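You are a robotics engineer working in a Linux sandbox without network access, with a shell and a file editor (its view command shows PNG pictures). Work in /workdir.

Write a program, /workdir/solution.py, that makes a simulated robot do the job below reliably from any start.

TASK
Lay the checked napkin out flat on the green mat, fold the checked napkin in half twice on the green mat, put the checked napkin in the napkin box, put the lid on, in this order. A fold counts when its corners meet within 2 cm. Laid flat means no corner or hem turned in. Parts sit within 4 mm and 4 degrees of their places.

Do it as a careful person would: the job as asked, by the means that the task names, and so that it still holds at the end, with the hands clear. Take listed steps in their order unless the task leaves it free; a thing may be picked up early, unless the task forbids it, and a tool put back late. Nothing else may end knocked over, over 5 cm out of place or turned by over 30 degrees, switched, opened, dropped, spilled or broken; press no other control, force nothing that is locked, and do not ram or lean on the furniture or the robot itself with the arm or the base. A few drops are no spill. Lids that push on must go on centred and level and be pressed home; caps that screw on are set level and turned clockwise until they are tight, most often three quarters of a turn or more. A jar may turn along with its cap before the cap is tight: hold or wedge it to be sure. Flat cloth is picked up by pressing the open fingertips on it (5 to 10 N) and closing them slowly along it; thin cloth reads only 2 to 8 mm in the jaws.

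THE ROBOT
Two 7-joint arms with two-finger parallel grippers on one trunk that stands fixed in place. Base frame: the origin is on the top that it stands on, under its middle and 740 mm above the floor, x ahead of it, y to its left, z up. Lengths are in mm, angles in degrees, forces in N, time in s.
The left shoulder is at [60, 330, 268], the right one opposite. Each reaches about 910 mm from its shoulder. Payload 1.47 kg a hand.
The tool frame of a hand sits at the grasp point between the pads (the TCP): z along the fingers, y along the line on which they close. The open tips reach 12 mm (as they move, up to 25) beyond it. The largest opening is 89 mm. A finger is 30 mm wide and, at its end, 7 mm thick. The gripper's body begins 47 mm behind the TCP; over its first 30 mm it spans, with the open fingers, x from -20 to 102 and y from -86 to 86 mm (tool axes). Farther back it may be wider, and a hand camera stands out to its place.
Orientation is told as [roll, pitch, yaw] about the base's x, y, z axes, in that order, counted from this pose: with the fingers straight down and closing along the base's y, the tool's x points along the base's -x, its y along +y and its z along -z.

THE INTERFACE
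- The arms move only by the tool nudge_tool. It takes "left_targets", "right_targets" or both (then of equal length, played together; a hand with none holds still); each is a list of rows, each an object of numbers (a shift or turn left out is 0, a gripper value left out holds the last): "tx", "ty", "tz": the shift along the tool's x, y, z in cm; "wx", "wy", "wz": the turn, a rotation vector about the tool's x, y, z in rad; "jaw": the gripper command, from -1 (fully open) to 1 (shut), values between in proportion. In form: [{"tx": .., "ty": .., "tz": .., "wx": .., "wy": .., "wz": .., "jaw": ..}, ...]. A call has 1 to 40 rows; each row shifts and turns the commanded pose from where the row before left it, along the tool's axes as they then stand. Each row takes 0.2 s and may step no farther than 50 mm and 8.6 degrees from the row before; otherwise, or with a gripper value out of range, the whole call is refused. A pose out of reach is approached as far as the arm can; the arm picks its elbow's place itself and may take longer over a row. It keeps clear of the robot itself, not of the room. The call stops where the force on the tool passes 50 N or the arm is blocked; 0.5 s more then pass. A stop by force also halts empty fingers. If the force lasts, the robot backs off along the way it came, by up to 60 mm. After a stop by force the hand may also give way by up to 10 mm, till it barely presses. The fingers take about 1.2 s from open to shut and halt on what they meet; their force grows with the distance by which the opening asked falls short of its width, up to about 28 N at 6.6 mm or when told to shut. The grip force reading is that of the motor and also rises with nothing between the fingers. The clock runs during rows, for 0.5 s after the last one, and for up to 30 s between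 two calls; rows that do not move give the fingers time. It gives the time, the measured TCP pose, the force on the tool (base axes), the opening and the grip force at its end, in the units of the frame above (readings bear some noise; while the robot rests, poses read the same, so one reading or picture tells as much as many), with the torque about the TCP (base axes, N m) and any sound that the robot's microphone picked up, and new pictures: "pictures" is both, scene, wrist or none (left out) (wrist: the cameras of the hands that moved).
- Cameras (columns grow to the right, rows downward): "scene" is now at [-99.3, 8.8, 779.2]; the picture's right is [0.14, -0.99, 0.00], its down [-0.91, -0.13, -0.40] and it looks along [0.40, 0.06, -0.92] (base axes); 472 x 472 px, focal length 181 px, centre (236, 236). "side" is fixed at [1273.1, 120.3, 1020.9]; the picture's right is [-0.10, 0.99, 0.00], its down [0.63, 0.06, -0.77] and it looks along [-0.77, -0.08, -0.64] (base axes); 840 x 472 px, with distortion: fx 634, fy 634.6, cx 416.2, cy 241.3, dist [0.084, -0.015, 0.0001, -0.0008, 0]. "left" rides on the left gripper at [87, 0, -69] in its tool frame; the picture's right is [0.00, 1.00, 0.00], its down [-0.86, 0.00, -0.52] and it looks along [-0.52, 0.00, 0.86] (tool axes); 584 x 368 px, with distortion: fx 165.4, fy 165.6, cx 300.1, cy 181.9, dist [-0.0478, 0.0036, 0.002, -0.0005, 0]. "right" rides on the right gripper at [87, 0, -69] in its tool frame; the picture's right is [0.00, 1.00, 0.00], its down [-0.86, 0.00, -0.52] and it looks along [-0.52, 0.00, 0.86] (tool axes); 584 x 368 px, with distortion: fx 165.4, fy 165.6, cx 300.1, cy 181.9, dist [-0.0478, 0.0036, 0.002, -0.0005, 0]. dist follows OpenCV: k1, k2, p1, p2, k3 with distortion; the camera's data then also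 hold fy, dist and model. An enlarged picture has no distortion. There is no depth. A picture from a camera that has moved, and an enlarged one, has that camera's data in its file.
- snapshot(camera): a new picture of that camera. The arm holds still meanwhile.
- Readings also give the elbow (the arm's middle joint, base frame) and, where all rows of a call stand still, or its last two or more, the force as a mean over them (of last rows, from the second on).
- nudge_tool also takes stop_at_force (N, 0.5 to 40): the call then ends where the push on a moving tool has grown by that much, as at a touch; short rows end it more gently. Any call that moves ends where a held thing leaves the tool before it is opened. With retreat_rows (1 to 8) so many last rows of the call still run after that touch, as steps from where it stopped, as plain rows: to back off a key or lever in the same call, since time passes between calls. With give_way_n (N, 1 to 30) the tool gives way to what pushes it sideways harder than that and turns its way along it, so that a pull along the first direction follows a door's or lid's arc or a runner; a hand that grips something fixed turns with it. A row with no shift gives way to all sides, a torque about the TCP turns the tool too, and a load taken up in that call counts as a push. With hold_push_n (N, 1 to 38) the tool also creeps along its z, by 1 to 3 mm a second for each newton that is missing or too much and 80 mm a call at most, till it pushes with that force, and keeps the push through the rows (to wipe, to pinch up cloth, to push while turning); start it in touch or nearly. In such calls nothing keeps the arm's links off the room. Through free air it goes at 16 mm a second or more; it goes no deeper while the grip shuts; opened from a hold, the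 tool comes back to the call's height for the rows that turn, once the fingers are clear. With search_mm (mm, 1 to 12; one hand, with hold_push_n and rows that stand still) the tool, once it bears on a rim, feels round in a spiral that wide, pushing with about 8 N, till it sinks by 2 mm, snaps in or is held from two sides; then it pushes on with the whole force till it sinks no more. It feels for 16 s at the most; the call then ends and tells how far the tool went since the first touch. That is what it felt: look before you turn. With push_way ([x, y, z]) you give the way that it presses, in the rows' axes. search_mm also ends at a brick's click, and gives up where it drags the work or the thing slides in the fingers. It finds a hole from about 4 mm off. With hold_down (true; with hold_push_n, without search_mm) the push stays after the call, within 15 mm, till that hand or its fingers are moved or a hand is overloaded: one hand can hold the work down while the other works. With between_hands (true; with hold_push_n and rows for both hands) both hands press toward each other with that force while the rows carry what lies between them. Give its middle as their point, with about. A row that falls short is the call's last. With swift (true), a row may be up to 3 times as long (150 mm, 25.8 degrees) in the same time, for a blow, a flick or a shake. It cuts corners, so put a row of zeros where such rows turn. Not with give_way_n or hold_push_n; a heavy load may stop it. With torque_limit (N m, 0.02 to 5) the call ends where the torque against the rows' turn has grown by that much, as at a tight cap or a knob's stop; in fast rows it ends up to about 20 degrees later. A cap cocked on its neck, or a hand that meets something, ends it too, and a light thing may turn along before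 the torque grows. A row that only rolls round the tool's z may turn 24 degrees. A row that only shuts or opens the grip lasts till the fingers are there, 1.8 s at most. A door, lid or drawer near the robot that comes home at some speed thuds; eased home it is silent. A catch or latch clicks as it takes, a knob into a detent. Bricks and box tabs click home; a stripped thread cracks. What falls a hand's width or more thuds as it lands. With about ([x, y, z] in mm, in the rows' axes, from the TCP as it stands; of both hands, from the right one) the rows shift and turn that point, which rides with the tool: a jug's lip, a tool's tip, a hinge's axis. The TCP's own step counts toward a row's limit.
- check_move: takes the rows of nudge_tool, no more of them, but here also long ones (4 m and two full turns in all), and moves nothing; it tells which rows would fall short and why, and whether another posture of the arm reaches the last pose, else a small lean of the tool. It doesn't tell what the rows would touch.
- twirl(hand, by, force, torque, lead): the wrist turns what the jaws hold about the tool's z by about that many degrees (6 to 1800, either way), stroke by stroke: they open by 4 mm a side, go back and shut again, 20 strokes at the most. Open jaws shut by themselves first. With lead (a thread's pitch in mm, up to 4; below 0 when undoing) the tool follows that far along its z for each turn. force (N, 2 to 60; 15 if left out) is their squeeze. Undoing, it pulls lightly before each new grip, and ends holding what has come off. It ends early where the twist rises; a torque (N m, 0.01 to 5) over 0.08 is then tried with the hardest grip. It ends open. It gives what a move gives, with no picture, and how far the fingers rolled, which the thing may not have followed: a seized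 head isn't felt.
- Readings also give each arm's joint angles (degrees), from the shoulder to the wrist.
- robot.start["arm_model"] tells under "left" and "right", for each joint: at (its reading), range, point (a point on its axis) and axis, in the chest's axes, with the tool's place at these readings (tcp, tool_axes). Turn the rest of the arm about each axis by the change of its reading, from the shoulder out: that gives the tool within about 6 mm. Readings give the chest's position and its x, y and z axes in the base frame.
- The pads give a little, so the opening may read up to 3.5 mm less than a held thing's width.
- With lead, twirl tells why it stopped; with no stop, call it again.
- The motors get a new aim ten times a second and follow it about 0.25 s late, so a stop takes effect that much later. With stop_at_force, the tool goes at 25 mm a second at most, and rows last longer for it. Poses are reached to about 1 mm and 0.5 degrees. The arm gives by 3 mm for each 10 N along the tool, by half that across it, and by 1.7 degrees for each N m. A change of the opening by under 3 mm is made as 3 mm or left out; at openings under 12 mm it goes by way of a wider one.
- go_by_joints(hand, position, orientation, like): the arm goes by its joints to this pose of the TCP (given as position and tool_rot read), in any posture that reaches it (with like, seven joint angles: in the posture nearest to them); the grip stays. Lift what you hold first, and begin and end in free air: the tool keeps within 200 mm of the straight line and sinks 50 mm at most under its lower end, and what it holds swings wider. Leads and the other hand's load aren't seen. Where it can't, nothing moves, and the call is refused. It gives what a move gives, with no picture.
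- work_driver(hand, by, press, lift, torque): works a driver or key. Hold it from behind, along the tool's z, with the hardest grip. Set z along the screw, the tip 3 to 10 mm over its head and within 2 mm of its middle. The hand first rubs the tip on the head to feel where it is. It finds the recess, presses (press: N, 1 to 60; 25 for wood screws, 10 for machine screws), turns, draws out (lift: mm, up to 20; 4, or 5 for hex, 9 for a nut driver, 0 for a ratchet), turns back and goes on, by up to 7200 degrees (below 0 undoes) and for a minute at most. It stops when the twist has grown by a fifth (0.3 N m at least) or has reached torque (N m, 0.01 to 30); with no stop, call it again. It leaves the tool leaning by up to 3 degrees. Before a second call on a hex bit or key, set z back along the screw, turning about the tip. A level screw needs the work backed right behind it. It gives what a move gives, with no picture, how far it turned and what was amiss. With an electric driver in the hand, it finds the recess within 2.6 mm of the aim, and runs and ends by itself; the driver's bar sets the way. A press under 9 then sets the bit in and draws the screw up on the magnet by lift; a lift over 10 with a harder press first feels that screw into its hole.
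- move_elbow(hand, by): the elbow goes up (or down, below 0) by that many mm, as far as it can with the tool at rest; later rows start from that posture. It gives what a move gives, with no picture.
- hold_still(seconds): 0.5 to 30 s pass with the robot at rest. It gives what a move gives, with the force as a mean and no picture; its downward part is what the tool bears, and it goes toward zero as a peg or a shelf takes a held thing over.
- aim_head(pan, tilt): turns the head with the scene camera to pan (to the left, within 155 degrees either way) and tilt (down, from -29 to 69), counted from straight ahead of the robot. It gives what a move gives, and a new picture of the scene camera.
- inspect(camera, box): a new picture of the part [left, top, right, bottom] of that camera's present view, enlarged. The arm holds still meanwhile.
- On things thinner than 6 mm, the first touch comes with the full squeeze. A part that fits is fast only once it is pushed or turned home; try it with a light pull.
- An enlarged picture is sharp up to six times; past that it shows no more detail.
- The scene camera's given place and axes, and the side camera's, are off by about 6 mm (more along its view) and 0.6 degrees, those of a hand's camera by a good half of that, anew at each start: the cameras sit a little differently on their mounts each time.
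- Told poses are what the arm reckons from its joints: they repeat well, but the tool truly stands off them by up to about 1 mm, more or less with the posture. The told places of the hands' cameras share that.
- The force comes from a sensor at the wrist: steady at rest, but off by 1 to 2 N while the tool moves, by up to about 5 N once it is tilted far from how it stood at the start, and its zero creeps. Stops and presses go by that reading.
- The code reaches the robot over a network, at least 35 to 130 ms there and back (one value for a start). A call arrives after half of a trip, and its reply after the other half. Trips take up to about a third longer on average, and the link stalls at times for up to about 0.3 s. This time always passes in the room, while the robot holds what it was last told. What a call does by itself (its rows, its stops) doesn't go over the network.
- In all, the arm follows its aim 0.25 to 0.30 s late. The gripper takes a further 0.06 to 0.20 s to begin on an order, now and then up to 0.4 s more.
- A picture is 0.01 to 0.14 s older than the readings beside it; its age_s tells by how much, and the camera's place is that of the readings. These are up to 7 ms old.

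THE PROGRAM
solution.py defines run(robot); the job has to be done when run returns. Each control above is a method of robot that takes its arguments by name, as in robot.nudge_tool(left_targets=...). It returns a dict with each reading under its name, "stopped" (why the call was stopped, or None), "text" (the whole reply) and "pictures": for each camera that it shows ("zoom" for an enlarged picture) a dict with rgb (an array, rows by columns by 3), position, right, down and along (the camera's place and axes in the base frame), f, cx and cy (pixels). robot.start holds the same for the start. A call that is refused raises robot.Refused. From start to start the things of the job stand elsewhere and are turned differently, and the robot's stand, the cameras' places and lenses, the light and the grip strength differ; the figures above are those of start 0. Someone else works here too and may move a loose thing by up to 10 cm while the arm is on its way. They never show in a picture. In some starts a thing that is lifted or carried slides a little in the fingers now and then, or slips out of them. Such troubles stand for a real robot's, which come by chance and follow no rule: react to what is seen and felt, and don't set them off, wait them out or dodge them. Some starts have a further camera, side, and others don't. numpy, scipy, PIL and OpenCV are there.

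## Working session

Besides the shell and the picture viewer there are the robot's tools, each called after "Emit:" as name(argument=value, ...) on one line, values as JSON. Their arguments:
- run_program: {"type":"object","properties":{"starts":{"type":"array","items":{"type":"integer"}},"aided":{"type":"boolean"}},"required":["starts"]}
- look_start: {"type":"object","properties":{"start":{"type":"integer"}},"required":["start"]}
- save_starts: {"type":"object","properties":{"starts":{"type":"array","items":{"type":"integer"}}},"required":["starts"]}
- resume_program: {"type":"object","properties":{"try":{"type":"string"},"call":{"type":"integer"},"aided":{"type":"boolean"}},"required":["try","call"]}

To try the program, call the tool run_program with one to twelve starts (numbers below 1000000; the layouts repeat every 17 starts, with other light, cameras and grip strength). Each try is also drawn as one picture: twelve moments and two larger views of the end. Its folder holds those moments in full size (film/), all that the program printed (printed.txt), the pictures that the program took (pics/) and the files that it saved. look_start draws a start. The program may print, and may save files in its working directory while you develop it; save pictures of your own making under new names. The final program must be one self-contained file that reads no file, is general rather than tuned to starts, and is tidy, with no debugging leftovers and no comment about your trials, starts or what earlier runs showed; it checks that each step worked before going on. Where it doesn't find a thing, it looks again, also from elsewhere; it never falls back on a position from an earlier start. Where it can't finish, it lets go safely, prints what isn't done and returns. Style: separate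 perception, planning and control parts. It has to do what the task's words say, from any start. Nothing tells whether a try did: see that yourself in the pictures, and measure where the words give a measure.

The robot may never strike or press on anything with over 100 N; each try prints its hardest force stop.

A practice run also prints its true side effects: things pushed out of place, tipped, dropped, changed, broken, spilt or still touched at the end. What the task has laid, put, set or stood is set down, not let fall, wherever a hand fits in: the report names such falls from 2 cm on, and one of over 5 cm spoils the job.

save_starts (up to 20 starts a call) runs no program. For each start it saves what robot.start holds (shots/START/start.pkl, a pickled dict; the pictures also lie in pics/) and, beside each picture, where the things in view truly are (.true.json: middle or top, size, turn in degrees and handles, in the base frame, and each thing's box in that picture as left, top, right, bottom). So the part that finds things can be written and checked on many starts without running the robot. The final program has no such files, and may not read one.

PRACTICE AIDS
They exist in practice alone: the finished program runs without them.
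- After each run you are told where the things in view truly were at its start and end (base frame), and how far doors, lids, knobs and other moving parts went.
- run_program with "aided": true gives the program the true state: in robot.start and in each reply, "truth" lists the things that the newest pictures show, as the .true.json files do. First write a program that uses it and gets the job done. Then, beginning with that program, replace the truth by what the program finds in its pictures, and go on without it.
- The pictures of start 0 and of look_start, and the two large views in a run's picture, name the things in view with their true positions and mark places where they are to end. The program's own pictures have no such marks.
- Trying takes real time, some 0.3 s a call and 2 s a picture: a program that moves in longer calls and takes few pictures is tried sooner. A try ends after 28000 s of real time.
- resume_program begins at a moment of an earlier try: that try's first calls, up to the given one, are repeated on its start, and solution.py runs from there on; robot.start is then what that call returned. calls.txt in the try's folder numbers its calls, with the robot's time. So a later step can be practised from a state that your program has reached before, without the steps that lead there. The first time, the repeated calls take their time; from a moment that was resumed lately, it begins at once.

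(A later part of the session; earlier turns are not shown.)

```bash
cd /workdir && cat src/c_plan.py
```

```text
# ======================================================================================
# Planning
# ======================================================================================
# A pose is [x, y, z, yaw, lean about x, lean about y] of a TCP. Its yaw is not wrapped, so
# that it also tells how far the wrist is wound. A stance is a dict of poses by hand.

TIP = 24.5             # how far nearly shut fingertips reach beyond the TCP
FREE_HEIGHT = 110.     # a TCP this high clears everything on the table
INSET = 17.            # from a side hem to the middle of a finger
DEEP, SHALLOW = 39., 15.    # from the held hem to the middle of a pinch
BITE = 32.             # from the crease of the folded napkin to the inner fingers that take it
SCOOP_LEAN = 3.2
IRONED = 58.           # from a hem to the fingers that pin the cloth while the others stroke it
STROKE = 72.           # the opening at the end of that stroke
GATHER = 72.           # how much of the folded napkin the fingers sweep together to raise both layers
NARROW_GAP = 121.      # the least distance between the hands when their cameras point outward
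BOX_AHEAD = 28.        # from the crease of the folded napkin to the box that it is drawn into
NEARLY_FLAT = 0.75     # the share of the napkin's area from which its four edges are taken to be in sight
REST = {'left': np.array([300., 480., 260., -180., 0., 0.]),
        'right': np.array([300., -480., 260., -180., 0., 0.])}


def pose_at(xy, z, yaw, lean=(0., 0.)):
    return np.array([xy[0], xy[1], z, yaw, lean[0], lean[1]], float)


def finger_reach(opening):
    """How far the fingertips reach beyond the TCP; they swing on links."""
    return np.sqrt(53.4 ** 2 - (opening / 2 - 9) ** 2) - 27.9


def shifted(pose, xy=(0., 0.), z=0.):
    return pose + np.array([xy[0], xy[1], z, 0, 0, 0])


def raised(pose, z=FREE_HEIGHT):
    return shifted(pose, z=max(z - pose[2], 0))


def lifted(stance, z):
    return {hand: shifted(pose, z=z) for hand, pose in stance.items()}


def wrist_way(lean):
    """The way from the fingertips to the wrist."""
    cos, sin = way(length(lean))
    return np.array([*-sin * left_of(unit(lean)), cos])


def tool_axes(pose):
    turn = Rotation.from_rotvec([*pose[4:], 0], degrees=True) * Rotation.from_euler('z', pose[3], degrees=True)
    return turn.as_matrix() @ np.diag([-1., 1., -1.])


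def easy_yaw(hand, xy):
    """The yaw at which the wrist is in the middle of its range."""
    return heading(np.asarray(xy[:2]) - SHOULDER[hand]) - 180


def yaws_closing_along(hand, xy, direction):
    yaw = easy_yaw(hand, xy)
    yaw += wrap(heading(direction) - 90 - yaw, 180)
    return [yaw, yaw - 180, yaw + 180]


def wrist_of(pose):
    return pose[:3] + 282 * wrist_way(pose[4:])


def arm_slack(hand, pose):
    """How far a pose is from the arm's limits of reach and wrist turn; below zero beyond them."""
    wrist = wrist_of(pose)
    reach = 720 - length(wrist - [*SHOULDER[hand], 268])
    from_base = length(pose[:2] - SHOULDER[hand]) - np.interp(pose[2], (100, 280), (200, 170))
    twist = 152 - abs(pose[3] - easy_yaw(hand, wrist))
    from_trunk = pose[0] + 140 * max(wrist_way(pose[4:])[0], 0) - np.interp(pose[2], (100, 250), (140, 85))
    return min(reach, from_base, twist, from_trunk)


def forearm_points(hand, pose):
    shoulder, wrist = np.array([*SHOULDER[hand], 268]), wrist_of(pose)
    span, along = min(length(wrist - shoulder), 728), unit(wrist - shoulder)
    ahead = (298 ** 2 + span ** 2 - 431 ** 2) / (2 * span)
    elbow = shoulder + ahead * along + np.sqrt(max(298 ** 2 - ahead ** 2, 0)) * unit(UP - along[2] * along)
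    return np.vstack([np.linspace(elbow, wrist, 10), np.linspace(wrist, pose[:3], 6)[1:-1]])


def hand_footprint(pose):
    return pose[:2] + turned(np.array([[45., 90.], [-125., 90.], [-125., -90.], [45., -90.]]), pose[3])


def pair_slack(stance):
    """How much room the two arms and hands leave each other."""
    left, right = (forearm_points(hand, stance[hand]) for hand in HANDS)
    arms = np.linalg.norm(left[:, None] - right, axis=-1).min() - 105
    if length(stance['left'][:2] - stance['right'][:2]) > 400:
        return arms
    return min(arms, gap_between(*(hand_footprint(stance[hand]) for hand in HANDS)) - 10)


def slack(stances):
    """The least room along a list of stances."""
    least = np.inf
    for stance in stances:
        least = min([least] + [arm_slack(hand, pose) for hand, pose in stance.items()])
        if len(stance) == 2 and least >= 0:
            least = min(least, pair_slack(stance))
        if least < 0:
            break
    return least


def parted(stance):
    """A stance with the hands drawn away from each other."""
    apart = 70 * unit((stance['left'] - stance['right'])[:2])
    return {hand: hover_pose(hand, pose[:2] + sign * apart, pose[2], pose[3])
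            for (hand, pose), sign in zip(stance.items(), (1, -1))}


def swing(start, end):
    """Stances that take each hand from one pose to another on an arc round its arm's base."""
    def polar(hand, pose):
        offset = pose[:2] - SHOULDER[hand]
        return np.array([length(offset), heading(offset), *pose[2:]])

    def between(share):
        mixed = {hand: (1 - share) * polar(hand, start[hand]) + share * polar(hand, end[hand]) for hand in HANDS}
        return {hand: np.array([*SHOULDER[hand] + p[0] * way(p[1]), *p[2:]]) for hand, p in mixed.items()}

    rates = [100 * (between(a)[hand] - between(b)[hand]) for hand in HANDS for a, b in ((0, 0.01), (0.99, 1))]
    count = int(max(max(length(rate[:3]) / 48, length(rate[3:]) / 8.3) for rate in rates)) + 1
    return [between((k + 1) / count) for k in range(count)]


def plan_travel(now, goal):
    """Stances that take both hands through free air to a goal without meeting."""
    def path(stops):
        return [start] + [stance for a, b in zip([start] + stops, stops + [end]) for stance in swing(a, b)]

    def room(stances):
        return min(map(pair_slack, stances))

    start, end = ({hand: raised(stance[hand]) for hand in HANDS} for stance in (now, goal))
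    detours = ([[]] + [[{**start, hand: end[hand]}] for hand in HANDS]
               + [[{**end, hand: REST[hand]}] for hand in HANDS] + [[REST]])
    routes = [before + detour + after for detour in detours
              for before in ([], [parted(start)]) for after in ([], [parted(end)])]
    enough = min(5, pair_slack(start) - 1, pair_slack(end) - 1)
    best = next((p for p in map(path, routes) if room(p) >= enough), None) or max(map(path, routes), key=room)
    return best[:-1] + [end, goal][:1 + any(goal[hand][2] < FREE_HEIGHT for hand in HANDS)]


def work_centre(mat):
    """The place on the mat where both hands work best."""
    return np.clip([390., 0.], mat.centre - [45, 105], mat.centre + [45, 105])


def survey_pose(centre, z=370):
    return pose_at(centre - [70, 0], z, -180, (0, -12))


def hover_pose(hand, xy, z, yaw=None):
    """A pose over a place, drawn toward or away from the arm's base as far as its reach needs."""
    offset = np.maximum(xy, [150, -np.inf]) - SHOULDER[hand]
    radius = np.clip(length(offset), 215, np.sqrt(712 ** 2 - (z + 14) ** 2))
    return pose_at(SHOULDER[hand] + radius * unit(offset), z, easy_yaw(hand, xy) if yaw is None else yaw)


# ----- box and lid --------------------------------------------------------------------

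def base_footprints():
    circle = np.array([way(a) for a in range(0, 360, 30)])
    return [55 * circle] + [shoulder + 75 * circle for shoulder in SHOULDER.values()]


def plan_route(block, goal, obstacles, mat):
    """Places that lead a block to its goal past the obstacles, the goal last; None if there is no way."""
    obstacles = obstacles + base_footprints()
    allowed = [min(8, gap_between(block.corners(), o) - 2, gap_between(goal.corners(), o) - 2) for o in obstacles]
    middle = (block.centre + goal.centre) / 2
    detours = [[]] + [[replace(block, centre=middle + [dx, dy], yaw=yaw)]
                      for dx, dy in sorted(itertools.product(range(-180, 181, 60), repeat=2), key=length)
                      for yaw in (goal.yaw, block.yaw) if mat.low[0] < middle[0] + dx < mat.high[0] - 60]
    for detour in detours:
        stops = [block, *detour, goal]
        places = [replace(block, centre=a.centre + share * (b.centre - a.centre), yaw=a.yaw + share * (b.yaw - a.yaw))
                  for a, b in zip(stops, stops[1:]) for share in np.linspace(0, 1, 9)[1:]]
        if all(gap_between(place.corners(), o) >= least for place in places for o, least in zip(obstacles, allowed)):
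            return places
    return None


def riding_pose(pose, block, place):
    """Where a hand that holds a block goes when the block goes to another place."""
    turn = place.yaw - block.yaw
    return pose_at(place.centre + turned(pose[:2] - block.centre, turn), pose[2], pose[3] + turn)


def carried(block, grip, pose):
    """Where a block is once the hand that took it at `grip` has gone to `pose`."""
    turn = pose[3] - grip[3]
    return replace(block, centre=pose[:2] + turned(block.centre - grip[:2], turn), yaw=block.yaw + turn)


def grips_on(name, block, hand):
    """The poses in which a hand can take the box by a wall or the lid by its bow."""
    for k in range(4):
        outward = way(block.yaw + 90 * k)
        xy = block.centre + (name == 'box') * outward * (BOX.side / 2 - 1.5)
        for yaw in yaws_closing_along(hand, xy, outward):
            yield pose_at(xy, 40 if name == 'box' else LID.top + 25, yaw)


def plan_carry(name, block, route, hand, cloth=None):
    """The poses of a hand that carries a block along a route, the grip first; None if it cannot."""
    def worth(poses):
        room = min(slack([{hand: pose} for pose in poses + [raised(poses[0]), raised(poses[-1])]]), 60)
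        if cloth is not None and room > 0 and name == 'box':
            room *= np.clip(np.linalg.norm(cloth.outline - poses[0][:2], axis=1).min() / 60, 0.01, 1)
        return room

    best = max(([grip] + [riding_pose(grip, block, place) for place in route]
                for grip in grips_on(name, block, hand)), key=worth)
    return best if worth(best) > 0 else None


def parking_places(name, block, mat, obstacles):
    """Free places beside the work for the box or the lid, the best first."""
    side = 1 if name == 'box' else -1
    far = max(side * work_centre(mat)[1] + 385, side * block.centre[1])
    places = [replace(block, centre=np.array([x, side * y]), yaw=block.yaw - wrap(block.yaw, 90))
              for x in np.arange(mat.high[0] - 90, mat.low[0] + 100, -20) for y in np.arange(far, far - 130, -20)]
    places = [place for place in places if all(gap_between(place.corners(), thing) > 10 for thing in obstacles)
              and min(gap_between(place.corners(), base) for base in base_footprints()) > 70]
    return sorted(places, key=lambda place: length(place.centre - block.centre) - 5 * side * place.centre[1])


def intruders(seen, known, mat):
    """Those of the blocks in sight that have come nearer to the work than they were."""
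    def distance(block):
        return abs(block.centre[1] - work_centre(mat)[1])

    return {name: block for name, block in seen.items() if distance(block) < min(distance(known[name]), 385) - 35}


def plan_capping(lid, box, hand):
    """The grip on the lid and the place on the box that a hand can bring it to; None if it cannot."""
    def room(option):
        grip, seat = option
        end = riding_pose(grip, lid, seat)
        stances = [{hand: pose} for pose in (grip, raised(grip), end, raised(end, 150))]
        return min(slack(stances), 60) - 0.1 * abs(seat.yaw - lid.yaw)

    yaw = lid.yaw + wrap(box.yaw - lid.yaw, 90)
    seats = [replace(lid, centre=box.centre, yaw=yaw + turn) for turn in (0, 90, -90)]
    best = max(itertools.product(grips_on('lid', lid, hand), seats), key=room)
    return best if room(best) > 5 else None


def plan_lid_route(lid, seat, box, obstacles, mat):
    """Places that lead the lid to its seat, each with its height: low until it comes to the box."""
    places = [lid] + (plan_route(lid, seat, obstacles, mat) or [seat])
    near = [gap_between(place.corners(), box.corners()) < 15 for place in places]
    return [(place, BOX.top + 7 if any(near[:k + 2]) else 8) for k, place in enumerate(places)]


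def relay_places(lid, box, mat):
    """Places on the mat, clear of the box, where both hands reach the lid; the best first."""
    places = [replace(lid, centre=np.array([x, y], float), yaw=lid.yaw - wrap(lid.yaw, 90))
              for x in range(230, 480, 30) for y in range(-260, 0, 20)]
    places = [place for place in places if gap_between(place.corners(), box.corners()) > 30]
    return sorted(places, key=lambda place: length(place.centre - [max(330, mat.low[0] + 110), -60]))


# ----- holds on the napkin ------------------------------------------------------------

@dataclass
class Hold:
    """Places on the napkin, one for each hand that is to take it, and the way from them into the cloth.

    Its kind is 'hem' for the very edge, 'loose' for two places farther in, 'tip' for one hand on a
    tip of the outline and 'heap' for one hand on the top of a heap.
    """
    kind: str
    places: list
    inward: np.ndarray
    depth: float = DEEP                 # how far they lie from the edge
    width: float = NAPKIN               # the most cloth that there can be along that edge
    closing: list = None                # the lines on which the fingers shut, if not the inward one
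    flip: bool = False                  # whether the napkin is to be laid with its other face up


def edge_hold(a, b, toward, depth):
    along = unit(b - a)
    inward = normal_toward(along, toward - a)
    places = [a + INSET * along + depth * inward, b - INSET * along + depth * inward]
    return Hold('hem', places, inward, depth, length(b - a))


def edge_holds(cloth, depth):
    """The holds on the four edges of a napkin that lies square, in the order of `outer_square`."""
    corners = cloth_corners(cloth)
    return [edge_hold(a, b, corners.mean(0), depth) for a, b in zip(corners, np.roll(corners, -1, 0))]


def onto_cloth(cloth, place, line):
    """The nearest place where a pinch along a line has both fingers on the cloth."""
    for _, dx, dy in sorted((np.hypot(dx, dy), dx, dy) for dx in range(-48, 49, 4) for dy in range(-48, 49, 4)):
        if cloth.covers([place + [dx, dy] + step * line for step in (-16, 0, 16)]).all():
            return place + [dx, dy]
    return place


def loose_hold(cloth, places, inward, depth=DEEP, width=NAPKIN):
    """A hold near the places whose pinches run with the checks, since the cloth hardly buckles aslant."""
    closing = [cloth.along_checks(place, inward) for place in places]
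    places = [onto_cloth(cloth, place, line) for place, line in zip(places, closing)]
    if len(places) == 1:
        return Hold('tip', places, inward, depth, width, closing)
    return Hold('loose', places, normal_toward(places[1] - places[0], inward), depth, width, closing)
< truncated lines 323-377 >
...ther to share a hem."""
    pairs = itertools.combinations([corner for corner in cloth.corners if corner.clear], 2)
    return [loose_hold(cloth, [corner.place + 30 * corner.inward for corner in (a, b)],
                       normal_toward(b.place - a.place, a.inward + b.inward), depth=21)
            for a, b in sorted(pairs, key=lambda pair: -pair[0].quality - pair[1].quality)
            if 120 < length(a.place - b.place) < NAPKIN + 10]


def far_ends(cloth):
    points = cloth.outline[::2]
    apart = np.linalg.norm(points[:, None] - points, axis=-1)
    return points[list(np.unravel_index(apart.argmax(), apart.shape))]


def diagonal_holds(cloth):
    """Holds on both ends of a napkin that is drawn out along its diagonal; they lay it as a triangle."""
    a, b = far_ends(cloth)
    along = unit(b - a)
    return [loose_hold(cloth, [a + 40 * along, b - 40 * along], side * normal_toward(along, cloth.centre - a),
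                       width=min(length(b - a) + 44, 414)) for side in (1, -1) if length(b - a) > 1.1 * NAPKIN]


def triangle_holds(cloth, depth):
    """Holds on one end of a triangle and on its apex, far enough in to catch the top layer alone."""
    ends = far_ends(cloth)
    heights = np.abs((cloth.outline - ends[0]) @ left_of(unit(ends[1] - ends[0])))
    if length(ends[1] - ends[0]) < 1.1 * NAPKIN or heights.max() < 135 or not 0.36 < cloth.share < 0.7:
        return []
    apex = cloth.outline[heights.argmax()]
    if cloth.share * NAPKIN ** 2 > 0.78 * heights.max() * length(ends[1] - ends[0]):
        return []
    inside = apex + depth * (unit(ends[0] - apex) + unit(ends[1] - apex))
    edges = [edge_hold(apex, end, cloth.centre, DEEP) for end in sorted(ends, key=lambda e: -length(e - apex))]
    return [loose_hold(cloth, [inside, edge.places[1]], edge.inward) for edge in edges]


def tip_holds(cloth, clear, last):
    """Holds for one hand on the clear corners, or on the other tips of the outline; those that trailed first."""
    def promise(corner):
        trailed = last is not None and (corner.place - cloth.centre) @ last.course < 0
        return corner.quality + length(corner.place - cloth.centre) / 150 + 0.5 * trailed

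    tips = sorted((corner for corner in cloth.corners if corner.clear == clear), key=promise, reverse=True)
    ways = [tip.inward if clear else unit(tip.inward + unit(cloth.centre - tip.place)) for tip in tips]
    return [loose_hold(cloth, [tip.place + (29 if clear else 36) * inward], inward) for tip, inward in zip(tips, ways)]


def is_free(places, blocks):
    """Whether fingers that come down on the places keep clear of the box's walls and of the lid."""
    def outside(block):
        return np.abs(turned(places - block.centre, -block.yaw)).max(-1) - block.side / 2

    return (np.abs(outside(blocks['box'])) > 38) & (outside(blocks['lid']) > 38)


def heap_hold(cloth, blocks):
    depth = cv2.distanceTransform(cloth.mask.astype(np.uint8), cv2.DIST_L2, 5) * is_free(cloth.top.xy, blocks)
    place = cloth.top.xy[np.unravel_index(depth.argmax(), depth.shape)]
    return Hold('heap', [place], cloth.along_checks(place, way(90)))


def unfolding_holds(cloth, blocks, history):
    """The holds worth trying on a napkin that is not yet flat, the best first, given the lays so far."""
    last = history[-1] if history else None
    kinds = [lay.hold.kind for lay in history]
    tries = len(list(itertools.takewhile('loose'.__eq__, reversed(kinds))))
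    holds = square_holds(cloth, last) if cloth.share > NEARLY_FLAT else []
    if kinds[-1:] in (['tip'], ['heap']):
        holds += pair_holds(cloth) + diagonal_holds(cloth) + hem_holds(cloth, last)
    elif tries < 5:
        holds += triangle_holds(cloth, 38 + 12 * min(tries, 3)) + hem_holds(cloth, last)
    heap, tips = [heap_hold(cloth, blocks)], tip_holds(cloth, False, last)
    holds += tip_holds(cloth, True, last) + (tips + heap if history else heap + tips)
    return [hold for hold in holds if is_free(np.array(hold.places), blocks).all()]


def halving_hold(cloth, a, b, inward):
    """The hold on both ends of a line along which the napkin is to be folded."""
    along, inset = unit(b - a), min(INSET, (length(b - a) - NARROW_GAP) / 2)
    places = [cloth.between_stripes(place, left_of(along)) for place in (a + inset * along, b - inset * along)]
    return Hold('middle', places, normal_toward(places[1] - places[0], inward), 0, length(b - a))


def halving_holds(cloth):
    """The holds on the two lines that halve the napkin, each for either half to come out on top."""
    corners = cloth_corners(cloth)
    middles = (corners + np.roll(corners, -1, 0)) / 2
    return [halving_hold(cloth, middles[k - 1], middles[k - 3], corners.mean(0) - middles[k]) for k in range(4)]


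# ----- moves with the napkin ----------------------------------------------------------

@dataclass
class Grasp:
    """Which hand takes which place of a hold, and at what yaw."""
    hold: Hold
    yaws: dict

    @property
    def middle(self):
        return np.mean(self.hold.places, 0)

    @property
    def gap(self):
        return length(self.hold.places[0] - self.hold.places[-1])

    @property
    def start(self):
        return self.stance(self.middle, 0)

    def stance(self, middle, height, turn=0., gap=None):
        """The stance with the fingertips at a height and the hold's middle over a place."""
        offsets = turned(np.array(self.hold.places) - self.middle, turn) * (gap / self.gap if gap else 1)
        return {hand: pose_at(middle + offset, height + TIP, yaw + turn)
                for (hand, yaw), offset in zip(self.yaws.items(), offsets)}

    def moved(self, shift):
        return Grasp(replace(self.hold, places=[place + shift for place in self.hold.places]), self.yaws)

    def pinning(self, opening, lean=0.):
        """The stance in which the inner fingers stand on the places; leaning, the outer ones are a little lower."""
        height = finger_reach(opening) - TIP - opening / 2 * np.radians(lean)
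        stance = self.stance(self.middle - self.hold.inward * opening / 2, height)
        return {hand: pose_at(pose, pose[2], pose[3], left_of(-lean * self.hold.inward)) for hand, pose in stance.items()}

    def lift(self, middle, height, turn):
        """Stances that lift the napkin and bring it, turned, over another place."""
        return [self.stance(self.middle + share * (middle - self.middle), 70 + share ** .6 * (height - 70), share * turn)
                for share in np.linspace(0, 1, 7)]


def grasps_for(hold):
    """Every way to put hands on a hold."""
    closing = hold.closing or [hold.inward] * len(hold.places)
    for hands in itertools.permutations(HANDS, len(hold.places)):
        for yaws in itertools.product(*map(yaws_closing_along, hands, hold.places, closing)):
            grasp = Grasp(hold, dict(zip(hands, yaws)))
            if slack([grasp.start, lifted(grasp.start, FREE_HEIGHT)]) >= 0:
                yield grasp


@dataclass
class Lay:
    """How the hands lay the napkin down: turned by `turn`, along `course`, counted from `origin`.

    Each stop of the profile has a run and a height. The profiles sink slowly while the hem meets the
    mat, so that it is brushed backward and cannot be folded under.
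    """
    grasp: Grasp
    turn: float
    course: np.ndarray
    origin: np.ndarray
    profile: list

    @property
    def hold(self):
        return self.grasp.hold

    def stances(self, gap=None):
        return [self.grasp.stance(self.origin + run * self.course, height, self.turn, gap)
                for run, height in self.profile]

    def lift(self):
        run, height = self.profile[0]
        return self.grasp.lift(self.origin + run * self.course, height, self.turn)


def feasible(options, stances_of):
    """Of lays with their costs, those that the arms have room for: the cheapest for each grasp and course."""
    given = set()
    for _, lay in sorted(options, key=lambda option: option[0]):
        key = (id(lay.grasp), *lay.course)
        if key not in given and slack(stances_of(lay)) > 3 and slack(lay.lift()) >= 0:
            given.add(key)
            yield lay


def plan_hang(hold, mat):
    """Lifts a hold high with one hand and trails the cloth out across the mat."""
    profile = [(-450, 425), (-435, 385), (-350, 330), (-200, 190), (-50, 45), (0, 12)]
    options = []
    for grasp, side, dx in itertools.product(grasps_for(hold), (1, -1), (0, 40, -40)):
        course = way(90 * side)
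        origin = np.clip(work_centre(mat) + [dx, 0] + 200 * course, mat.low + 50, mat.high - 50)
        turn = wrap(heading(-course) - heading(hold.inward))
        options.append((abs(dx) + 0.1 * abs(turn) + 30 * (side < 0), Lay(grasp, turn, course, origin, profile)))
    return feasible(options, Lay.stances)


def plan_spread(hold, mat):
    """Lifts a hold with both hands and lays the napkin out by trailing it; the origin is where they let go."""
    diagonal = hold.width > NAPKIN
    drop = (260 if diagonal else NAPKIN) - hold.depth
    ending = [(-50, 30), (-18, 5), (-10, 3)] if hold.kind == 'hem' else [(-35, 42), (8, hold.depth - 4), (-10, 7)]
    middles = [np.clip(work_centre(mat) + shift, mat.centre - [55, 115], mat.centre + [55, 115])
               for shift in ((0, 0), (-50, 0), (50, 30), (-50, -60), (0, 60), (50, 90))]
    options = []
    for grasp, course, spare in itertools.product(grasps_for(hold), (180, 0, 90, -90), (90, 65, 40, 10)):
        turn = wrap(course + (0 if hold.flip else 180) - heading(hold.inward))
        travel = drop + spare + 10
        profile = [(-travel, drop + 17), (6 - travel, drop - 4), (spare + 40 - travel, drop - 38)] + ending
        for rank, middle in enumerate(middles):
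            lay = Lay(grasp, turn, way(course), middle + (NAPKIN / 2 - hold.depth) * way(course), profile)
            cost = 0.2 * abs(turn) + (150 if diagonal else 25) * abs(way(course)[1]) + 3 * rank - 0.7 * spare
            options.append((cost, lay))
    return feasible(options, lambda lay: lay.stances(hold.width - 2 * INSET))


def plan_unfolding(holds, mat):
    for hold in holds:
        yield from itertools.islice((plan_spread if len(hold.places) == 2 else plan_hang)(hold, mat), 2)


def plan_ironing(cloth, last):
    """Grasps on two opposite hems that reach all four corners; the hem that was let go last comes first."""
    holds = edge_holds(cloth, IRONED)
    pairs = []
    for k in sorted(range(4), key=lambda k: -reuse(holds[k], last)):
        grasps = [max(grasps_for(hold), key=lambda grasp: slack([grasp.start, grasp.pinning(STROKE)]), default=None)
                  for hold in (holds[k], holds[k - 2])]
        pairs.append([grasp for grasp in grasps if grasp and slack([grasp.pinning(STROKE)]) > 3])
    return max(pairs, key=len)


def facing(xy):
    """The heading across which two hands stand side by side over a place with their wrists wound alike."""
    return (easy_yaw('left', xy + [0, 60]) + easy_yaw('right', xy - [0, 60])) / 2 + 180


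def plan_fold(holds, mat, blocks, place, courses, hang, ending):
    """Lifts the napkin by a halving line and trails both halves down; the origin is where the crease comes to lie.

    `hang` is how far the halves reach below the fingers.
    """
    options = []
    for rank, hold in enumerate(holds):
        outline = np.array([[1, 1], [1, -1], [-1, -1], [-1, 1]]) * [NAPKIN / 4, hold.width / 2]
        grasps, shifts = list(grasps_for(hold)), itertools.product((0, -25, 25, -50), (0, -35, 35, -70))
        for shift, course, brush in itertools.product(shifts, courses, (125, 90, 55)):
            extent = turned(outline, course).max(0) + 20
            middle = np.clip(place, mat.low + extent, mat.high - extent) + shift
            course += facing(middle)
            trail = middle + turned(outline - (outline[:, :1] < 0) * [brush + 20, 0], course)
            if (mat.margin(middle + turned(outline, course)) > 15
                    and min(gap_between(trail, block.corners()) for block in blocks.values()) > 15):
                turn = wrap(course + 180 - heading(hold.inward))
                profile = [(-165 - brush, hang + 31), (-160 - brush, hang + 7), (-160, hang - 29), *ending]
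                cost = 10 * rank + 0.3 * length(shift) + 0.1 * abs(turn) - brush
                options += [(cost, Lay(grasp, turn, way(course), middle + NAPKIN / 4 * way(course), profile))
                            for grasp in grasps]
    return feasible(options, Lay.stances)


def first_folds(cloth, mat, blocks):
    """The lays that leave the folded napkin pointing away from the robot."""
    return plan_fold(halving_holds(cloth), mat, blocks, (390., -20.), (90, -90), 147, [(-70, 38), (-22, 8), (-14, 4)])


def second_folds(cloth, toward_crease, mat, blocks):
    """The lays across the first fold, which leave room for the box; their holds begin at its crease."""
    holds = sorted(halving_holds(cloth), key=lambda hold: hold.width)[:2]
    holds = [replace(hold, places=sorted(hold.places, key=lambda place: -place @ toward_crease)) for hold in holds]
    lays = plan_fold(holds, mat, blocks, (410., -100.), (180,), 160 - GATHER / 2, [(-81, 30), (-40, 9)])
    return (lay for lay in lays if length(lay.origin) > BOX_AHEAD + BOX.side + 65)


def crease_hold(cloth, toward_crease):
    """The hold for one hand on the middle of a crease."""
    hold = min(edge_holds(cloth, BITE), key=lambda edge: edge.inward @ toward_crease)
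    return replace(hold, places=[np.mean(hold.places, 0)])


def packing_places(hold, box):
    """The box straight ahead of the crease, in each of its turns."""
    centre = hold.places[0] - (hold.depth + BOX_AHEAD + BOX.side / 2) * hold.inward
    yaw = box.yaw + wrap(heading(hold.inward) - box.yaw, 90)
    return [replace(box, centre=centre, yaw=yaw + turn) for turn in (0, 90, -90)]


def packing_path(grasp, box):
    """Stances that draw the napkin over the nearest wall into the box, so low that its layers cannot slide.

    Each stop has a run from that wall, a height and a lean that keeps the wrist off the robot's trunk.
    """
    profile = [(-50, 65, 0), (-30, 78, 0), (10, 78, 0), (60, 66, 2), (100, 50, 8), (130, 31, 14),
               (166, 15, 18), (155, 15, 18)]
    turn = wrap(box.yaw - heading(grasp.hold.inward), 90)
    inward = turned(grasp.hold.inward, turn)
    stances = []
    for run, height, lean in profile:
        tcp = at_height(box.centre + (BOX_INSIDE / 2 - run) * inward, height) + TIP * wrist_way(left_of(lean * inward))
        stances.append({hand: pose_at(tcp, tcp[2], yaw + turn, left_of(lean * inward)) for hand, yaw in grasp.yaws.items()})
    return stances


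def packing_grasps(hold, box):
    """The grasps on the crease, that with the most room on its way into the box first."""
    def room(grasp):
        return sum(min(slack([stance]), 40) for stance in packing_path(grasp, box))

    return sorted(grasps_for(hold), key=room, reverse=True)
```

```bash
cd /workdir && cat src/d_control.py
```

```text
# ======================================================================================
# Control
# ======================================================================================

WIDE_OPEN = 89.
PINCH_OPENINGS = {'hem': 26., 'loose': 32., 'tip': 30., 'heap': 44., 'middle': 30.}
COMPLIANCE = np.array([0.15, 0.15, 0.3])    # how far the arm gives for each newton


class Arms:
    """Moves the hands along stances and keeps track of their commanded poses."""

    def __init__(self, robot):
        self.robot = robot
        self.readings = dict(robot.start)
        self.aim = {hand: self.measured(hand) for hand in HANDS}

    def call(self, control, **arguments):
        try:
            reply = getattr(self.robot, control)(**arguments)
        except self.robot.Refused as refusal:
            raise Setback(f'{control} was refused: {refusal}')
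        self.readings.update(reply)
        return reply

    def measured(self, hand):
        turn = Rotation.from_euler('xyz', self.readings[f'{hand}_tool_rot'], degrees=True)
        axis = turn.apply(UP)
        lean = unit(np.cross(UP, axis)) * np.degrees(np.arccos(np.clip(axis[2], -1, 1)))
        yaw = (Rotation.from_rotvec(lean, degrees=True).inv() * turn).as_rotvec(degrees=True)[2]
        position = self.readings[f'{hand}_position']
        wound = self.readings[f'{hand}_joint angles'][6] * (1 if hand == 'left' else -1)
        expected = easy_yaw(hand, position) + wound
        return pose_at(position, position[2], expected + wrap(yaw - expected), lean)

    def opening(self, hand):
        return self.readings[f'{hand}_opening']

    def push(self, hand):
        return self.readings[f'{hand}_force'][2]

    def holds(self, hand):
        return self.opening(hand) > 0.5

    def squeezes(self, hand):
        return self.readings[f'{hand}_gripper_force'] > 10

    def stance(self, hands, xy=(0., 0.), z=0.):
        return {hand: shifted(self.aim[hand], xy, z) for hand in hands}

    def rows(self, stances, openings, step, turn):
        """The stances, each with its opening, and as many between them as keep the steps and turns small."""
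        rows, last = [], self.aim
        for stance, jaws in zip(stances, openings):
            change = {hand: pose - last[hand] for hand, pose in stance.items()}
            count = int(max(max(length(c[:3]) / step, length(c[3:]) / turn) for c in change.values())) + 1
            rows += [({hand: last[hand] + change[hand] * (k + 1) / count for hand in stance}, jaws)
                     for k in range(count)]
            last = stance
        return rows

    def targets(self, rows):
        """The rows as the robot takes them."""
        targets, last = {f'{hand}_targets': [] for hand in rows[0][0]}, self.aim
        for stance, jaws in rows:
            for hand, pose in stance.items():
                axes = tool_axes(last[hand])
                shift = axes.T @ (pose - last[hand])[:3] / 10
                turn = Rotation.from_matrix(axes.T @ tool_axes(pose)).as_rotvec()
                row = dict(zip(('tx', 'ty', 'tz', 'wx', 'wy', 'wz'), map(float, [*shift, *turn])))
                if jaws is not None:
                    row['jaw'] = float(np.clip(1 - 2 * jaws / WIDE_OPEN, -1, 1))
                targets[f'{hand}_targets'].append(row)
            last = stance
        return targets

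    def reaches(self, stances):
        """Whether the robot finds the stances within reach from where the hands are."""
        rows = self.rows(stances, [None] * len(stances), step=400, turn=90)
        return 'fall short' not in self.call('check_move', **self.targets(rows))['text']

    def move(self, stances, opening=None, step=40., may_stop=False, guarded=True, **options):
        """Moves through the stances; `opening` is one for all of them or a list. Tells whether it was stopped."""
        rows = self.rows(stances, opening if isinstance(opening, list) else [opening] * len(stances), step, 8.4)
        if guarded and min(pair_slack({**self.aim, **stance}) for stance, _ in rows) < min(pair_slack(self.aim), 0) - 12:
            raise Setback('the hands would come too close to each other')
        for first in range(0, len(rows), 40):
            stopped = self.send(rows[first:first + 40], options)
            if stopped and not may_stop:
                raise Setback(stopped)
            if stopped:
                return True
        return False

    def send(self, rows, options):
        stopped = self.call('nudge_tool', **self.targets(rows), **options)['stopped']
        for hand, aim in rows[-1][0].items():
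            pose = self.measured(hand)
            pose[:3] -= COMPLIANCE * self.readings[f'{hand}_force']
            error = pose - aim
            if 'hold_push_n' not in options and (length(error[:3]) > 15 or length(error[3:]) > 6):
                stopped = stopped or f'the {hand} hand fell short of its aim'
            self.aim[hand] = aim + error * (1 if stopped else np.array([1, 1, 1, 0.3, 0.3, 0.3]))
        return stopped

    def wait(self, hands, rows=1, opening=None, **options):
        self.move([self.stance(hands)] * rows, opening, **options)

    def travel(self, goal, opening=WIDE_OPEN):
        """Takes empty hands through free air; a hand with no goal goes out of the way."""
        def go():
            stances = plan_travel(self.aim, {**REST, **goal})
            self.move(stances, [None] + [opening] * (len(stances) - 1), step=49)

        try:
            go()
        except Setback:
            self.move([{hand: raised(pose) for hand, pose in self.aim.items()}], may_stop=True, guarded=False)
            for hand in HANDS * 2:
                self.move(swing(self.aim, {**self.aim, hand: REST[hand]}), step=49, may_stop=True, guarded=False)
            go()

    def press(self, stance, force):
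        """Lets the fingers bear on the cloth, and tells how far each hand has gone from the stance's height."""
        for _ in range(4):
            self.wait(stance, 2, hold_push_n=force)
            if all(self.push(hand) > 0.5 * force for hand in stance):
                break
        return {hand: self.aim[hand][2] - pose[2] for hand, pose in stance.items()}

    def pinch(self, stance, kind):
        """Presses the open fingers onto the cloth and shuts them; this takes the top layer alone."""
        opening = PINCH_OPENINGS[kind]
        for height in (18, 7) if kind == 'heap' else ():
            self.move([lifted(stance, 60), lifted(stance, height)], opening, step=20)
            self.wait(stance, opening=0)
            self.move([self.stance(stance, z=14)], may_stop=True)
            if all(map(self.holds, stance)):
                return
        for wider in (0, 8, 16):
            self.move([lifted(stance, 14), lifted(stance, 2.5)], opening + wider)
            self.press(stance, 5 + wider / 5)
            self.wait(stance, opening=0, hold_push_n=5 + wider / 5)
            self.move([self.stance(stance, z=14)], may_stop=True)
            stance = {hand: pose for hand, pose in stance.items() if not self.holds(hand)}
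            if not stance:
                return
        raise Setback('the fingers are empty')

    def wedged(self, hand):
        """Whether a wad keeps the fingers from closing on the other layers."""
        return self.opening(hand) > 5.5

    def bear_on(self, stance, opening):
        """Lowers wide open fingers onto the cloth and presses them on it."""
        self.move([lifted(stance, 9)] * 3 + [lifted(stance, finger_reach(opening) - TIP + 2.5)], opening)
        self.press(stance, 8)

    def sweep(self, hands, opening):
        """Shuts the pressing fingers slowly; from far apart they move all layers."""
        openings = [*np.arange(opening - 6, 0, -6), 0, 0, 0, 0]
        if self.move([self.stance(hands)] * len(openings), openings, hold_push_n=8, may_stop=True):
            self.wait(hands, 4, 0, may_stop=True)
        DEV.note('INFO sweep', [(hand, self.opening(hand), self.push(hand)) for hand in hands])

    def scoop(self, grasp):
        """Pins the cloth with the inner finger while the outer one pushes its edge up; this takes all layers.

        Where the edge wedges the fingers, the inner one draws the top layer back a little and they shut again.
        """
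        def close(steps):
            self.move([lifted(grasp.moved(drawn * grasp.hold.inward).pinning(max(opening, 4), SCOOP_LEAN), sink)
                       for opening, drawn in steps], [float(opening) for opening, _ in steps], may_stop=True)
            DEV.note('INFO scoop', self.opening(hand), self.push(hand))

        (hand,), widest = grasp.yaws, grasp.hold.depth + 10
        start = grasp.pinning(widest, SCOOP_LEAN)
        self.move([lifted(start, 40), lifted(start, 6)], widest, step=25)
        sink = self.press(start, 5)[hand]
        close([(opening, 0) for opening in [*np.repeat(np.arange(widest, 11, -5), 2), *[0] * 8]])
        for before, drawn in ((0, 7), (7, 13)):
            if self.wedged(hand):
                close([(20, before)] * 3 + [(20, drawn)] * 2 + [(14, drawn)] * 2 + [(0, drawn)] * 7)
        self.move([self.stance(start, z=16)], may_stop=True)
        if not self.holds(hand):
            raise Setback('the fingers are empty')

    def stretch(self, widest):
        """Parts the hands until the cloth between them is taut, and tells how far apart they may be."""
        apart = self.aim['left'][:2] - self.aim['right'][:2]
        half = unit(apart) * max(widest - length(apart), 0) / 2
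        self.move([{'left': shifted(self.aim['left'], half), 'right': shifted(self.aim['right'], -half)}],
                  step=3.5, may_stop=True, stop_at_force=2.5)
        if not all(map(self.holds, HANDS)):
            raise Setback('the cloth has slipped from the fingers')
        return length(self.aim['left'][:2] - self.aim['right'][:2]) - 6

    def iron(self, grasp):
        """Pins the cloth with the inner fingers while the outer ones stroke it flat, out past its hem."""
        openings = [*np.linspace(12, STROKE, 11), STROKE]
        start, *_ = stances = [grasp.pinning(opening) for opening in openings]
        self.travel(lifted(start, FREE_HEIGHT - TIP), openings[0])
        self.move([lifted(start, 16), lifted(start, 2.5)])
        sink = self.press(start, 8)
        self.move([{hand: shifted(pose, z=sink[hand]) for hand, pose in stance.items()} for stance in stances], openings)
        self.move([self.stance(start, z=30)])

    def let_fall_outward(self, hands, inward):
        """Opens the hands by their outer fingers alone, so that the held edge falls outward, and rises."""
        openings = [12., 20., 28., 28.]
        self.move([self.stance(hands, -inward * o / 2) for o in openings] + [self.stance(hands, -36 * inward, 34)],
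                  openings + [None], step=15)


class Eyes:
    """Takes pictures, and keeps what it has learnt about the mounts of the hands' cameras."""

    def __init__(self, arms):
        self.arms = arms
        self.mounts = {camera: np.zeros(6) for camera in (*HANDS, 'scene')}

    def snapshot(self, camera):
        return View(self.arms.call('snapshot', camera=camera)['pictures'][camera], self.mounts[camera])

    def close_up(self, camera, points, view=None):
        """An enlarged view that shows the points, as far as the camera's present view has them."""
        view = view or self.snapshot(camera)
        pixels = view.project(points)
        pixels = pixels[np.isfinite(pixels).all(1)]
        size = view.picture['rgb'].shape[1::-1]
        low = np.clip(pixels.min(0, initial=1e4), 0, size)
        high = np.clip(pixels.max(0, initial=-1e4), 0, size)
        if min(high - low) < 12:
            return view
        reply = self.arms.call('inspect', camera=camera, box=[int(v) for v in (*low, *high)])
        return View(reply['pictures']['zoom'], self.mounts[camera])

    def turn_head(self, pan, tilt):
        return View(self.arms.call('aim_head', pan=pan, tilt=tilt)['pictures']['scene'])
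```

```bash
cd /workdir && sed -n 320,380p src/c_plan.py; grep -n "^def \|^class \|^    def " src/b_see.py src/a_base.py; cat dev/x47.py dev/x55.py
```

```text
    if len(places) == 1:
        return Hold('tip', places, inward, depth, width, closing)
    return Hold('loose', places, normal_toward(places[1] - places[0], inward), depth, width, closing)


def reuse(hold, last):
    """From 1 for a hold on the edge that was let go last to -1 for one on the edge that trailed."""
    return 0 if last is None or len(last.hold.places) == 1 else float(-last.course @ hold.inward)


def square_holds(cloth, last):
    """Holds on the hems of a nearly flat napkin. A turned-in edge is left to hang, since a pinch would fix it.

    What stroking has not opened lies under the napkin, so the napkin is then turned over.
    """
    short = shortfalls(cloth, outer_square(cloth))
    wear = 6 if last is not None and last.hold.kind == 'hem' else 25
    flaws = [(short[k] + short[k - 3] + 2 * max(NAPKIN - 4 - hold.width, 0) + wear * reuse(hold, last), hold)
             for k, hold in enumerate(edge_holds(cloth, SHALLOW))]
    return [replace(hold, width=NAPKIN, flip=is_spread(cloth)) for _, hold in sorted(flaws, key=lambda item: item[0])]


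def hem_end(cloth, corner, sign):
    """Where the hem that leaves a corner, ahead or back along the outline, is lost from sight."""
    points = cloth.along_outline(corner.index, 0, sign * (NAPKIN + 40))
    end, lag = 25, 14
    while end < len(points) - 1:
        run = unit(points[end] - points[0])
        if (unit(points[end] - points[end - lag]) @ run < np.cos(np.radians(38))
                or length(points[end] - points[0]) > NAPKIN + 8):
            break
        end += 1
    run = unit(points[end - lag] - points[0])
    for k in range(50, end - 35, 20):
        if cloth.follows_checks(points[k] + 22 * sign * left_of(run), points[k + 10] - points[k - 10]) < 0.1:
            return points[k]
    return points[np.argmax((points[:end] - points[0]) @ run)]


def hem_holds(cloth, last):
    """Holds along a hem that runs out from a clear corner, the most promising first."""
    found = []
    for corner, sign in itertools.product([c for c in cloth.corners if c.clear], (1, -1)):
        end = hem_end(cloth, corner, sign)
        other = min(cloth.corners, key=lambda c: length(c.place - end))
        end, quality = (other.place, other.quality) if length(other.place - end) < 20 else (end, 0)
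        reach = length(end - corner.place)
        whole = other.clear and quality > 0 and reach > NAPKIN - 22
        if reach > 0.62 * NAPKIN and cloth.share > 0.33:
            hold = replace(edge_hold(corner.place, end, cloth.centre, SHALLOW), width=NAPKIN)
            if not whole or cloth.share < 0.62:
                hold = loose_hold(cloth, [p + (DEEP - SHALLOW) * hold.inward for p in hold.places], hold.inward)
            found.append((2 * reach / NAPKIN + corner.quality + quality + whole - reuse(hold, last), hold))
    return [hold for _, hold in sorted(found, key=lambda item: -item[0])]


def pair_holds(cloth):
    """Holds on two clear corners that are near enough to each other to share a hem."""
    pairs = itertools.combinations([corner for corner in cloth.corners if corner.clear], 2)
    return [loose_hold(cloth, [corner.place + 30 * corner.inward for corner in (a, b)],
                       normal_toward(b.place - a.place, a.inward + b.inward), depth=21)
src/b_see.py:14:class View:
src/b_see.py:17:    def __init__(self, picture, mount=np.zeros(6)):
src/b_see.py:23:    def project(self, points):
src/b_see.py:35:    def colours(self, pixels):
src/b_see.py:42:class TopView:
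src/b_see.py:45:    def __init__(self, view, low, high, z=0., step=1.):
src/b_see.py:52:    def places(self, contour):
src/b_see.py:55:    def inside(self, polygon):
src/b_see.py:59:    def read(self, layer, places):
src/b_see.py:65:def greenness(rgb):
src/b_see.py:69:def blueness(rgb):
src/b_see.py:73:def warmth(rgb):
src/b_see.py:77:def is_blue(rgb):
src/b_see.py:81:def is_green(rgb):
src/b_see.py:85:def tidy(mask, operation, size):
src/b_see.py:90:def largest_contour(mask):
src/b_see.py:101:class Mat:
src/b_see.py:106:    def centre(self):
src/b_see.py:109:    def margin(self, points):
src/b_see.py:114:def find_mat(view):
src/b_see.py:125:def find_blocks(view):
src/b_see.py:150:def has_ribbon(top, centre, yaw):
src/b_see.py:162:def block_edges(view, block, reach):
src/b_see.py:190:def blue_step(view, pixel, normal, reach):
src/b_see.py:206:def edge_misfit(view, block, finds):
src/b_see.py:213:def fit_block(pictures, block, mount, calibrate=False, reaches=(30, 12, 5, 3)):
src/b_see.py:218:    def unpack(x):
src/b_see.py:222:    def misfit(x):
src/b_see.py:240:def find_clutter(view, mat, block):
src/b_see.py:266:class Corner:
src/b_see.py:276:    def inward(self):
src/b_see.py:280:    def clear(self):
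src/b_see.py:285:class Cloth:
src/b_see.py:294:    def share(self):
src/b_see.py:299:    def centre(self):
src/b_see.py:302:    def along_outline(self, index, start, stop):
src/b_see.py:307:    def covers(self, places):
src/b_see.py:310:    def run_to_edge(self, starts, direction):
src/b_see.py:316:    def corner_near(self, place, inward_a, inward_b, leeway=20):
src/b_see.py:324:    def weave_at(self, place, radius=30):
src/b_see.py:328:    def follows_checks(self, place, along):
src/b_see.py:332:    def along_checks(self, place, along):
src/b_see.py:336:    def between_stripes(self, place, across):
src/b_see.py:345:def cloth_mask(top, mat):
src/b_see.py:365:def cloth_from(top, mask):
src/b_see.py:375:def find_cloth(view, mat, window=None):
src/b_see.py:380:def find_packed_cloth(view, box):
src/b_see.py:388:def even_outline(points):
src/b_see.py:397:def weave_of(top, mask):
src/b_see.py:406:def find_corners(cloth):
src/b_see.py:426:def outer_square(cloth):
src/b_see.py:443:def cloth_corners(cloth):
src/b_see.py:449:def side_lengths(corners):
src/b_see.py:453:def straying(cloth, corners):
src/b_see.py:459:def shortfalls(cloth, corners):
src/b_see.py:464:def unevenness(cloth):
src/b_see.py:473:def is_spread(cloth):
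src/b_see.py:480:def is_folded(cloth, times):
src/b_see.py:488:def rim_is_clear(view, box):
src/a_base.py:19:class Setback(Exception):
src/a_base.py:23:class GiveUp(Exception):
src/a_base.py:31:def length(v):
src/a_base.py:35:def unit(v):
src/a_base.py:39:def heading(v):
src/a_base.py:43:def way(angle):
src/a_base.py:47:def left_of(v):
src/a_base.py:51:def wrap(angle, period=360):
src/a_base.py:55:def turned(v, angle):
src/a_base.py:60:def normal_toward(along, toward):
src/a_base.py:66:def at_height(xy, z):
src/a_base.py:71:def distance_to_segment(points, a, b):
src/a_base.py:76:def fit_line(points):
src/a_base.py:84:def crossing(point_a, way_a, point_b, way_b):
src/a_base.py:89:def gap_between(a, b):
src/a_base.py:96:class Block:
src/a_base.py:104:    def corners(self):
src/a_base.py:107:    def vertices(self):

MAXCLOCK=340
_if=is_folded
def spread(n):
    C=np.array(DEV.truth['checked napkin']['own_corners'],float); D=np.linalg.norm(C[:,None]-C,axis=-1); return np.sort(D[np.triu_indices(4,1)])[1 if n==1 else 5]
def is_folded(cloth,times):
    DEV.note('INFO is_folded',_if(cloth,times)); return True
def experiment(robot):
    job=Job(robot); job.clear_mat()
    try: cloth=job.lay_flat()
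    except GiveUp:
        cloth=job.survey()
        if cloth.share<0.88: return
    DEV.stage(job,'flat')
    cloth,toward=job.fold_once(cloth); cloth,toward=job.fold_again(cloth,toward)
    if spread(2)>70: return
    job.pack(cloth,toward)
import os
VARS=[('Msweep',5,56),('Mlift',5,60),('old',5,72),('Msweep',-6,56),('Msweep',0,56),('Mlift',-6,60)]
def variant():
    for k in range(len(VARS)):
        try: os.close(os.open(f'/workdir/dev/lock_{k}',os.O_CREAT|os.O_EXCL)); return VARS[k]
        except FileExistsError: pass
def experiment(robot):
    kind,delta,op=variant(); DEV.note('VARIANT',kind,delta,op); print(kind,delta,op)
    job=Job(robot); DEV.restore(job,'039_start8'); job.clutter=[]; arms=job.arms
    cloth=job.survey()
    lay=job.approach(second_folds(cloth,job.extra,job.mat,job.blocks)); grasp=lay.grasp
    DEV.corners(job,lay,'before')
    (leader,at_crease),(follower,at_hems)=grasp.start.items()
    at_hems=shifted(at_hems,delta*lay.hold.inward)
    if kind=='old':
        arms.bear_on({follower:at_hems},GATHER); arms.pinch({leader:at_crease},'middle')
        arms.move([{leader:shifted(at_crease,4*unit(at_crease[:2]-at_hems[:2]),28)}],step=10,may_stop=True)
    else:
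        arms.move([{follower:shifted(at_hems,z=50)}],op)
        if kind=='Msweep':
            arms.bear_on({leader:at_crease},GATHER); arms.sweep([leader],GATHER)
            arms.move([{leader:shifted(at_crease,z=12)}],step=10,may_stop=True)
        else:
            arms.pinch({leader:at_crease},'middle'); arms.move([{leader:shifted(at_crease,z=35)}],step=10,may_stop=True)
        DEV.shot(arms,follower,'above',(150,70,450,290))
        arms.bear_on({follower:at_hems},op)
    DEV.shot(arms,follower,'open'); DEV.rel(grasp,'open')
    arms.sweep([follower],op); DEV.shot(arms,follower,'swept'); DEV.rel(grasp,'swept')
    arms.move([lifted(grasp.start,45)],step=12,may_stop=True)
    run=lay.profile[0][0]; hang=160-GATHER/2
    arms.move(lay.lift(),step=25); arms.wait(HANDS,3); DEV.corners(job,lay,'hang')
    lay=replace(lay,profile=[(run,hang+24),(run,hang+16),(run,hang+16),(run/2-60,hang-16),(-120,65),(-90,38),(-70,24),(-55,16),(-40,9)])
    arms.move(lay.stances(),step=140,swift=True); DEV.corners(job,lay,'landed')
    arms.let_fall_outward(HANDS,-lay.course); cloth=job.survey(); DEV.corners(job,lay,'end'); is_folded(cloth,2)
```

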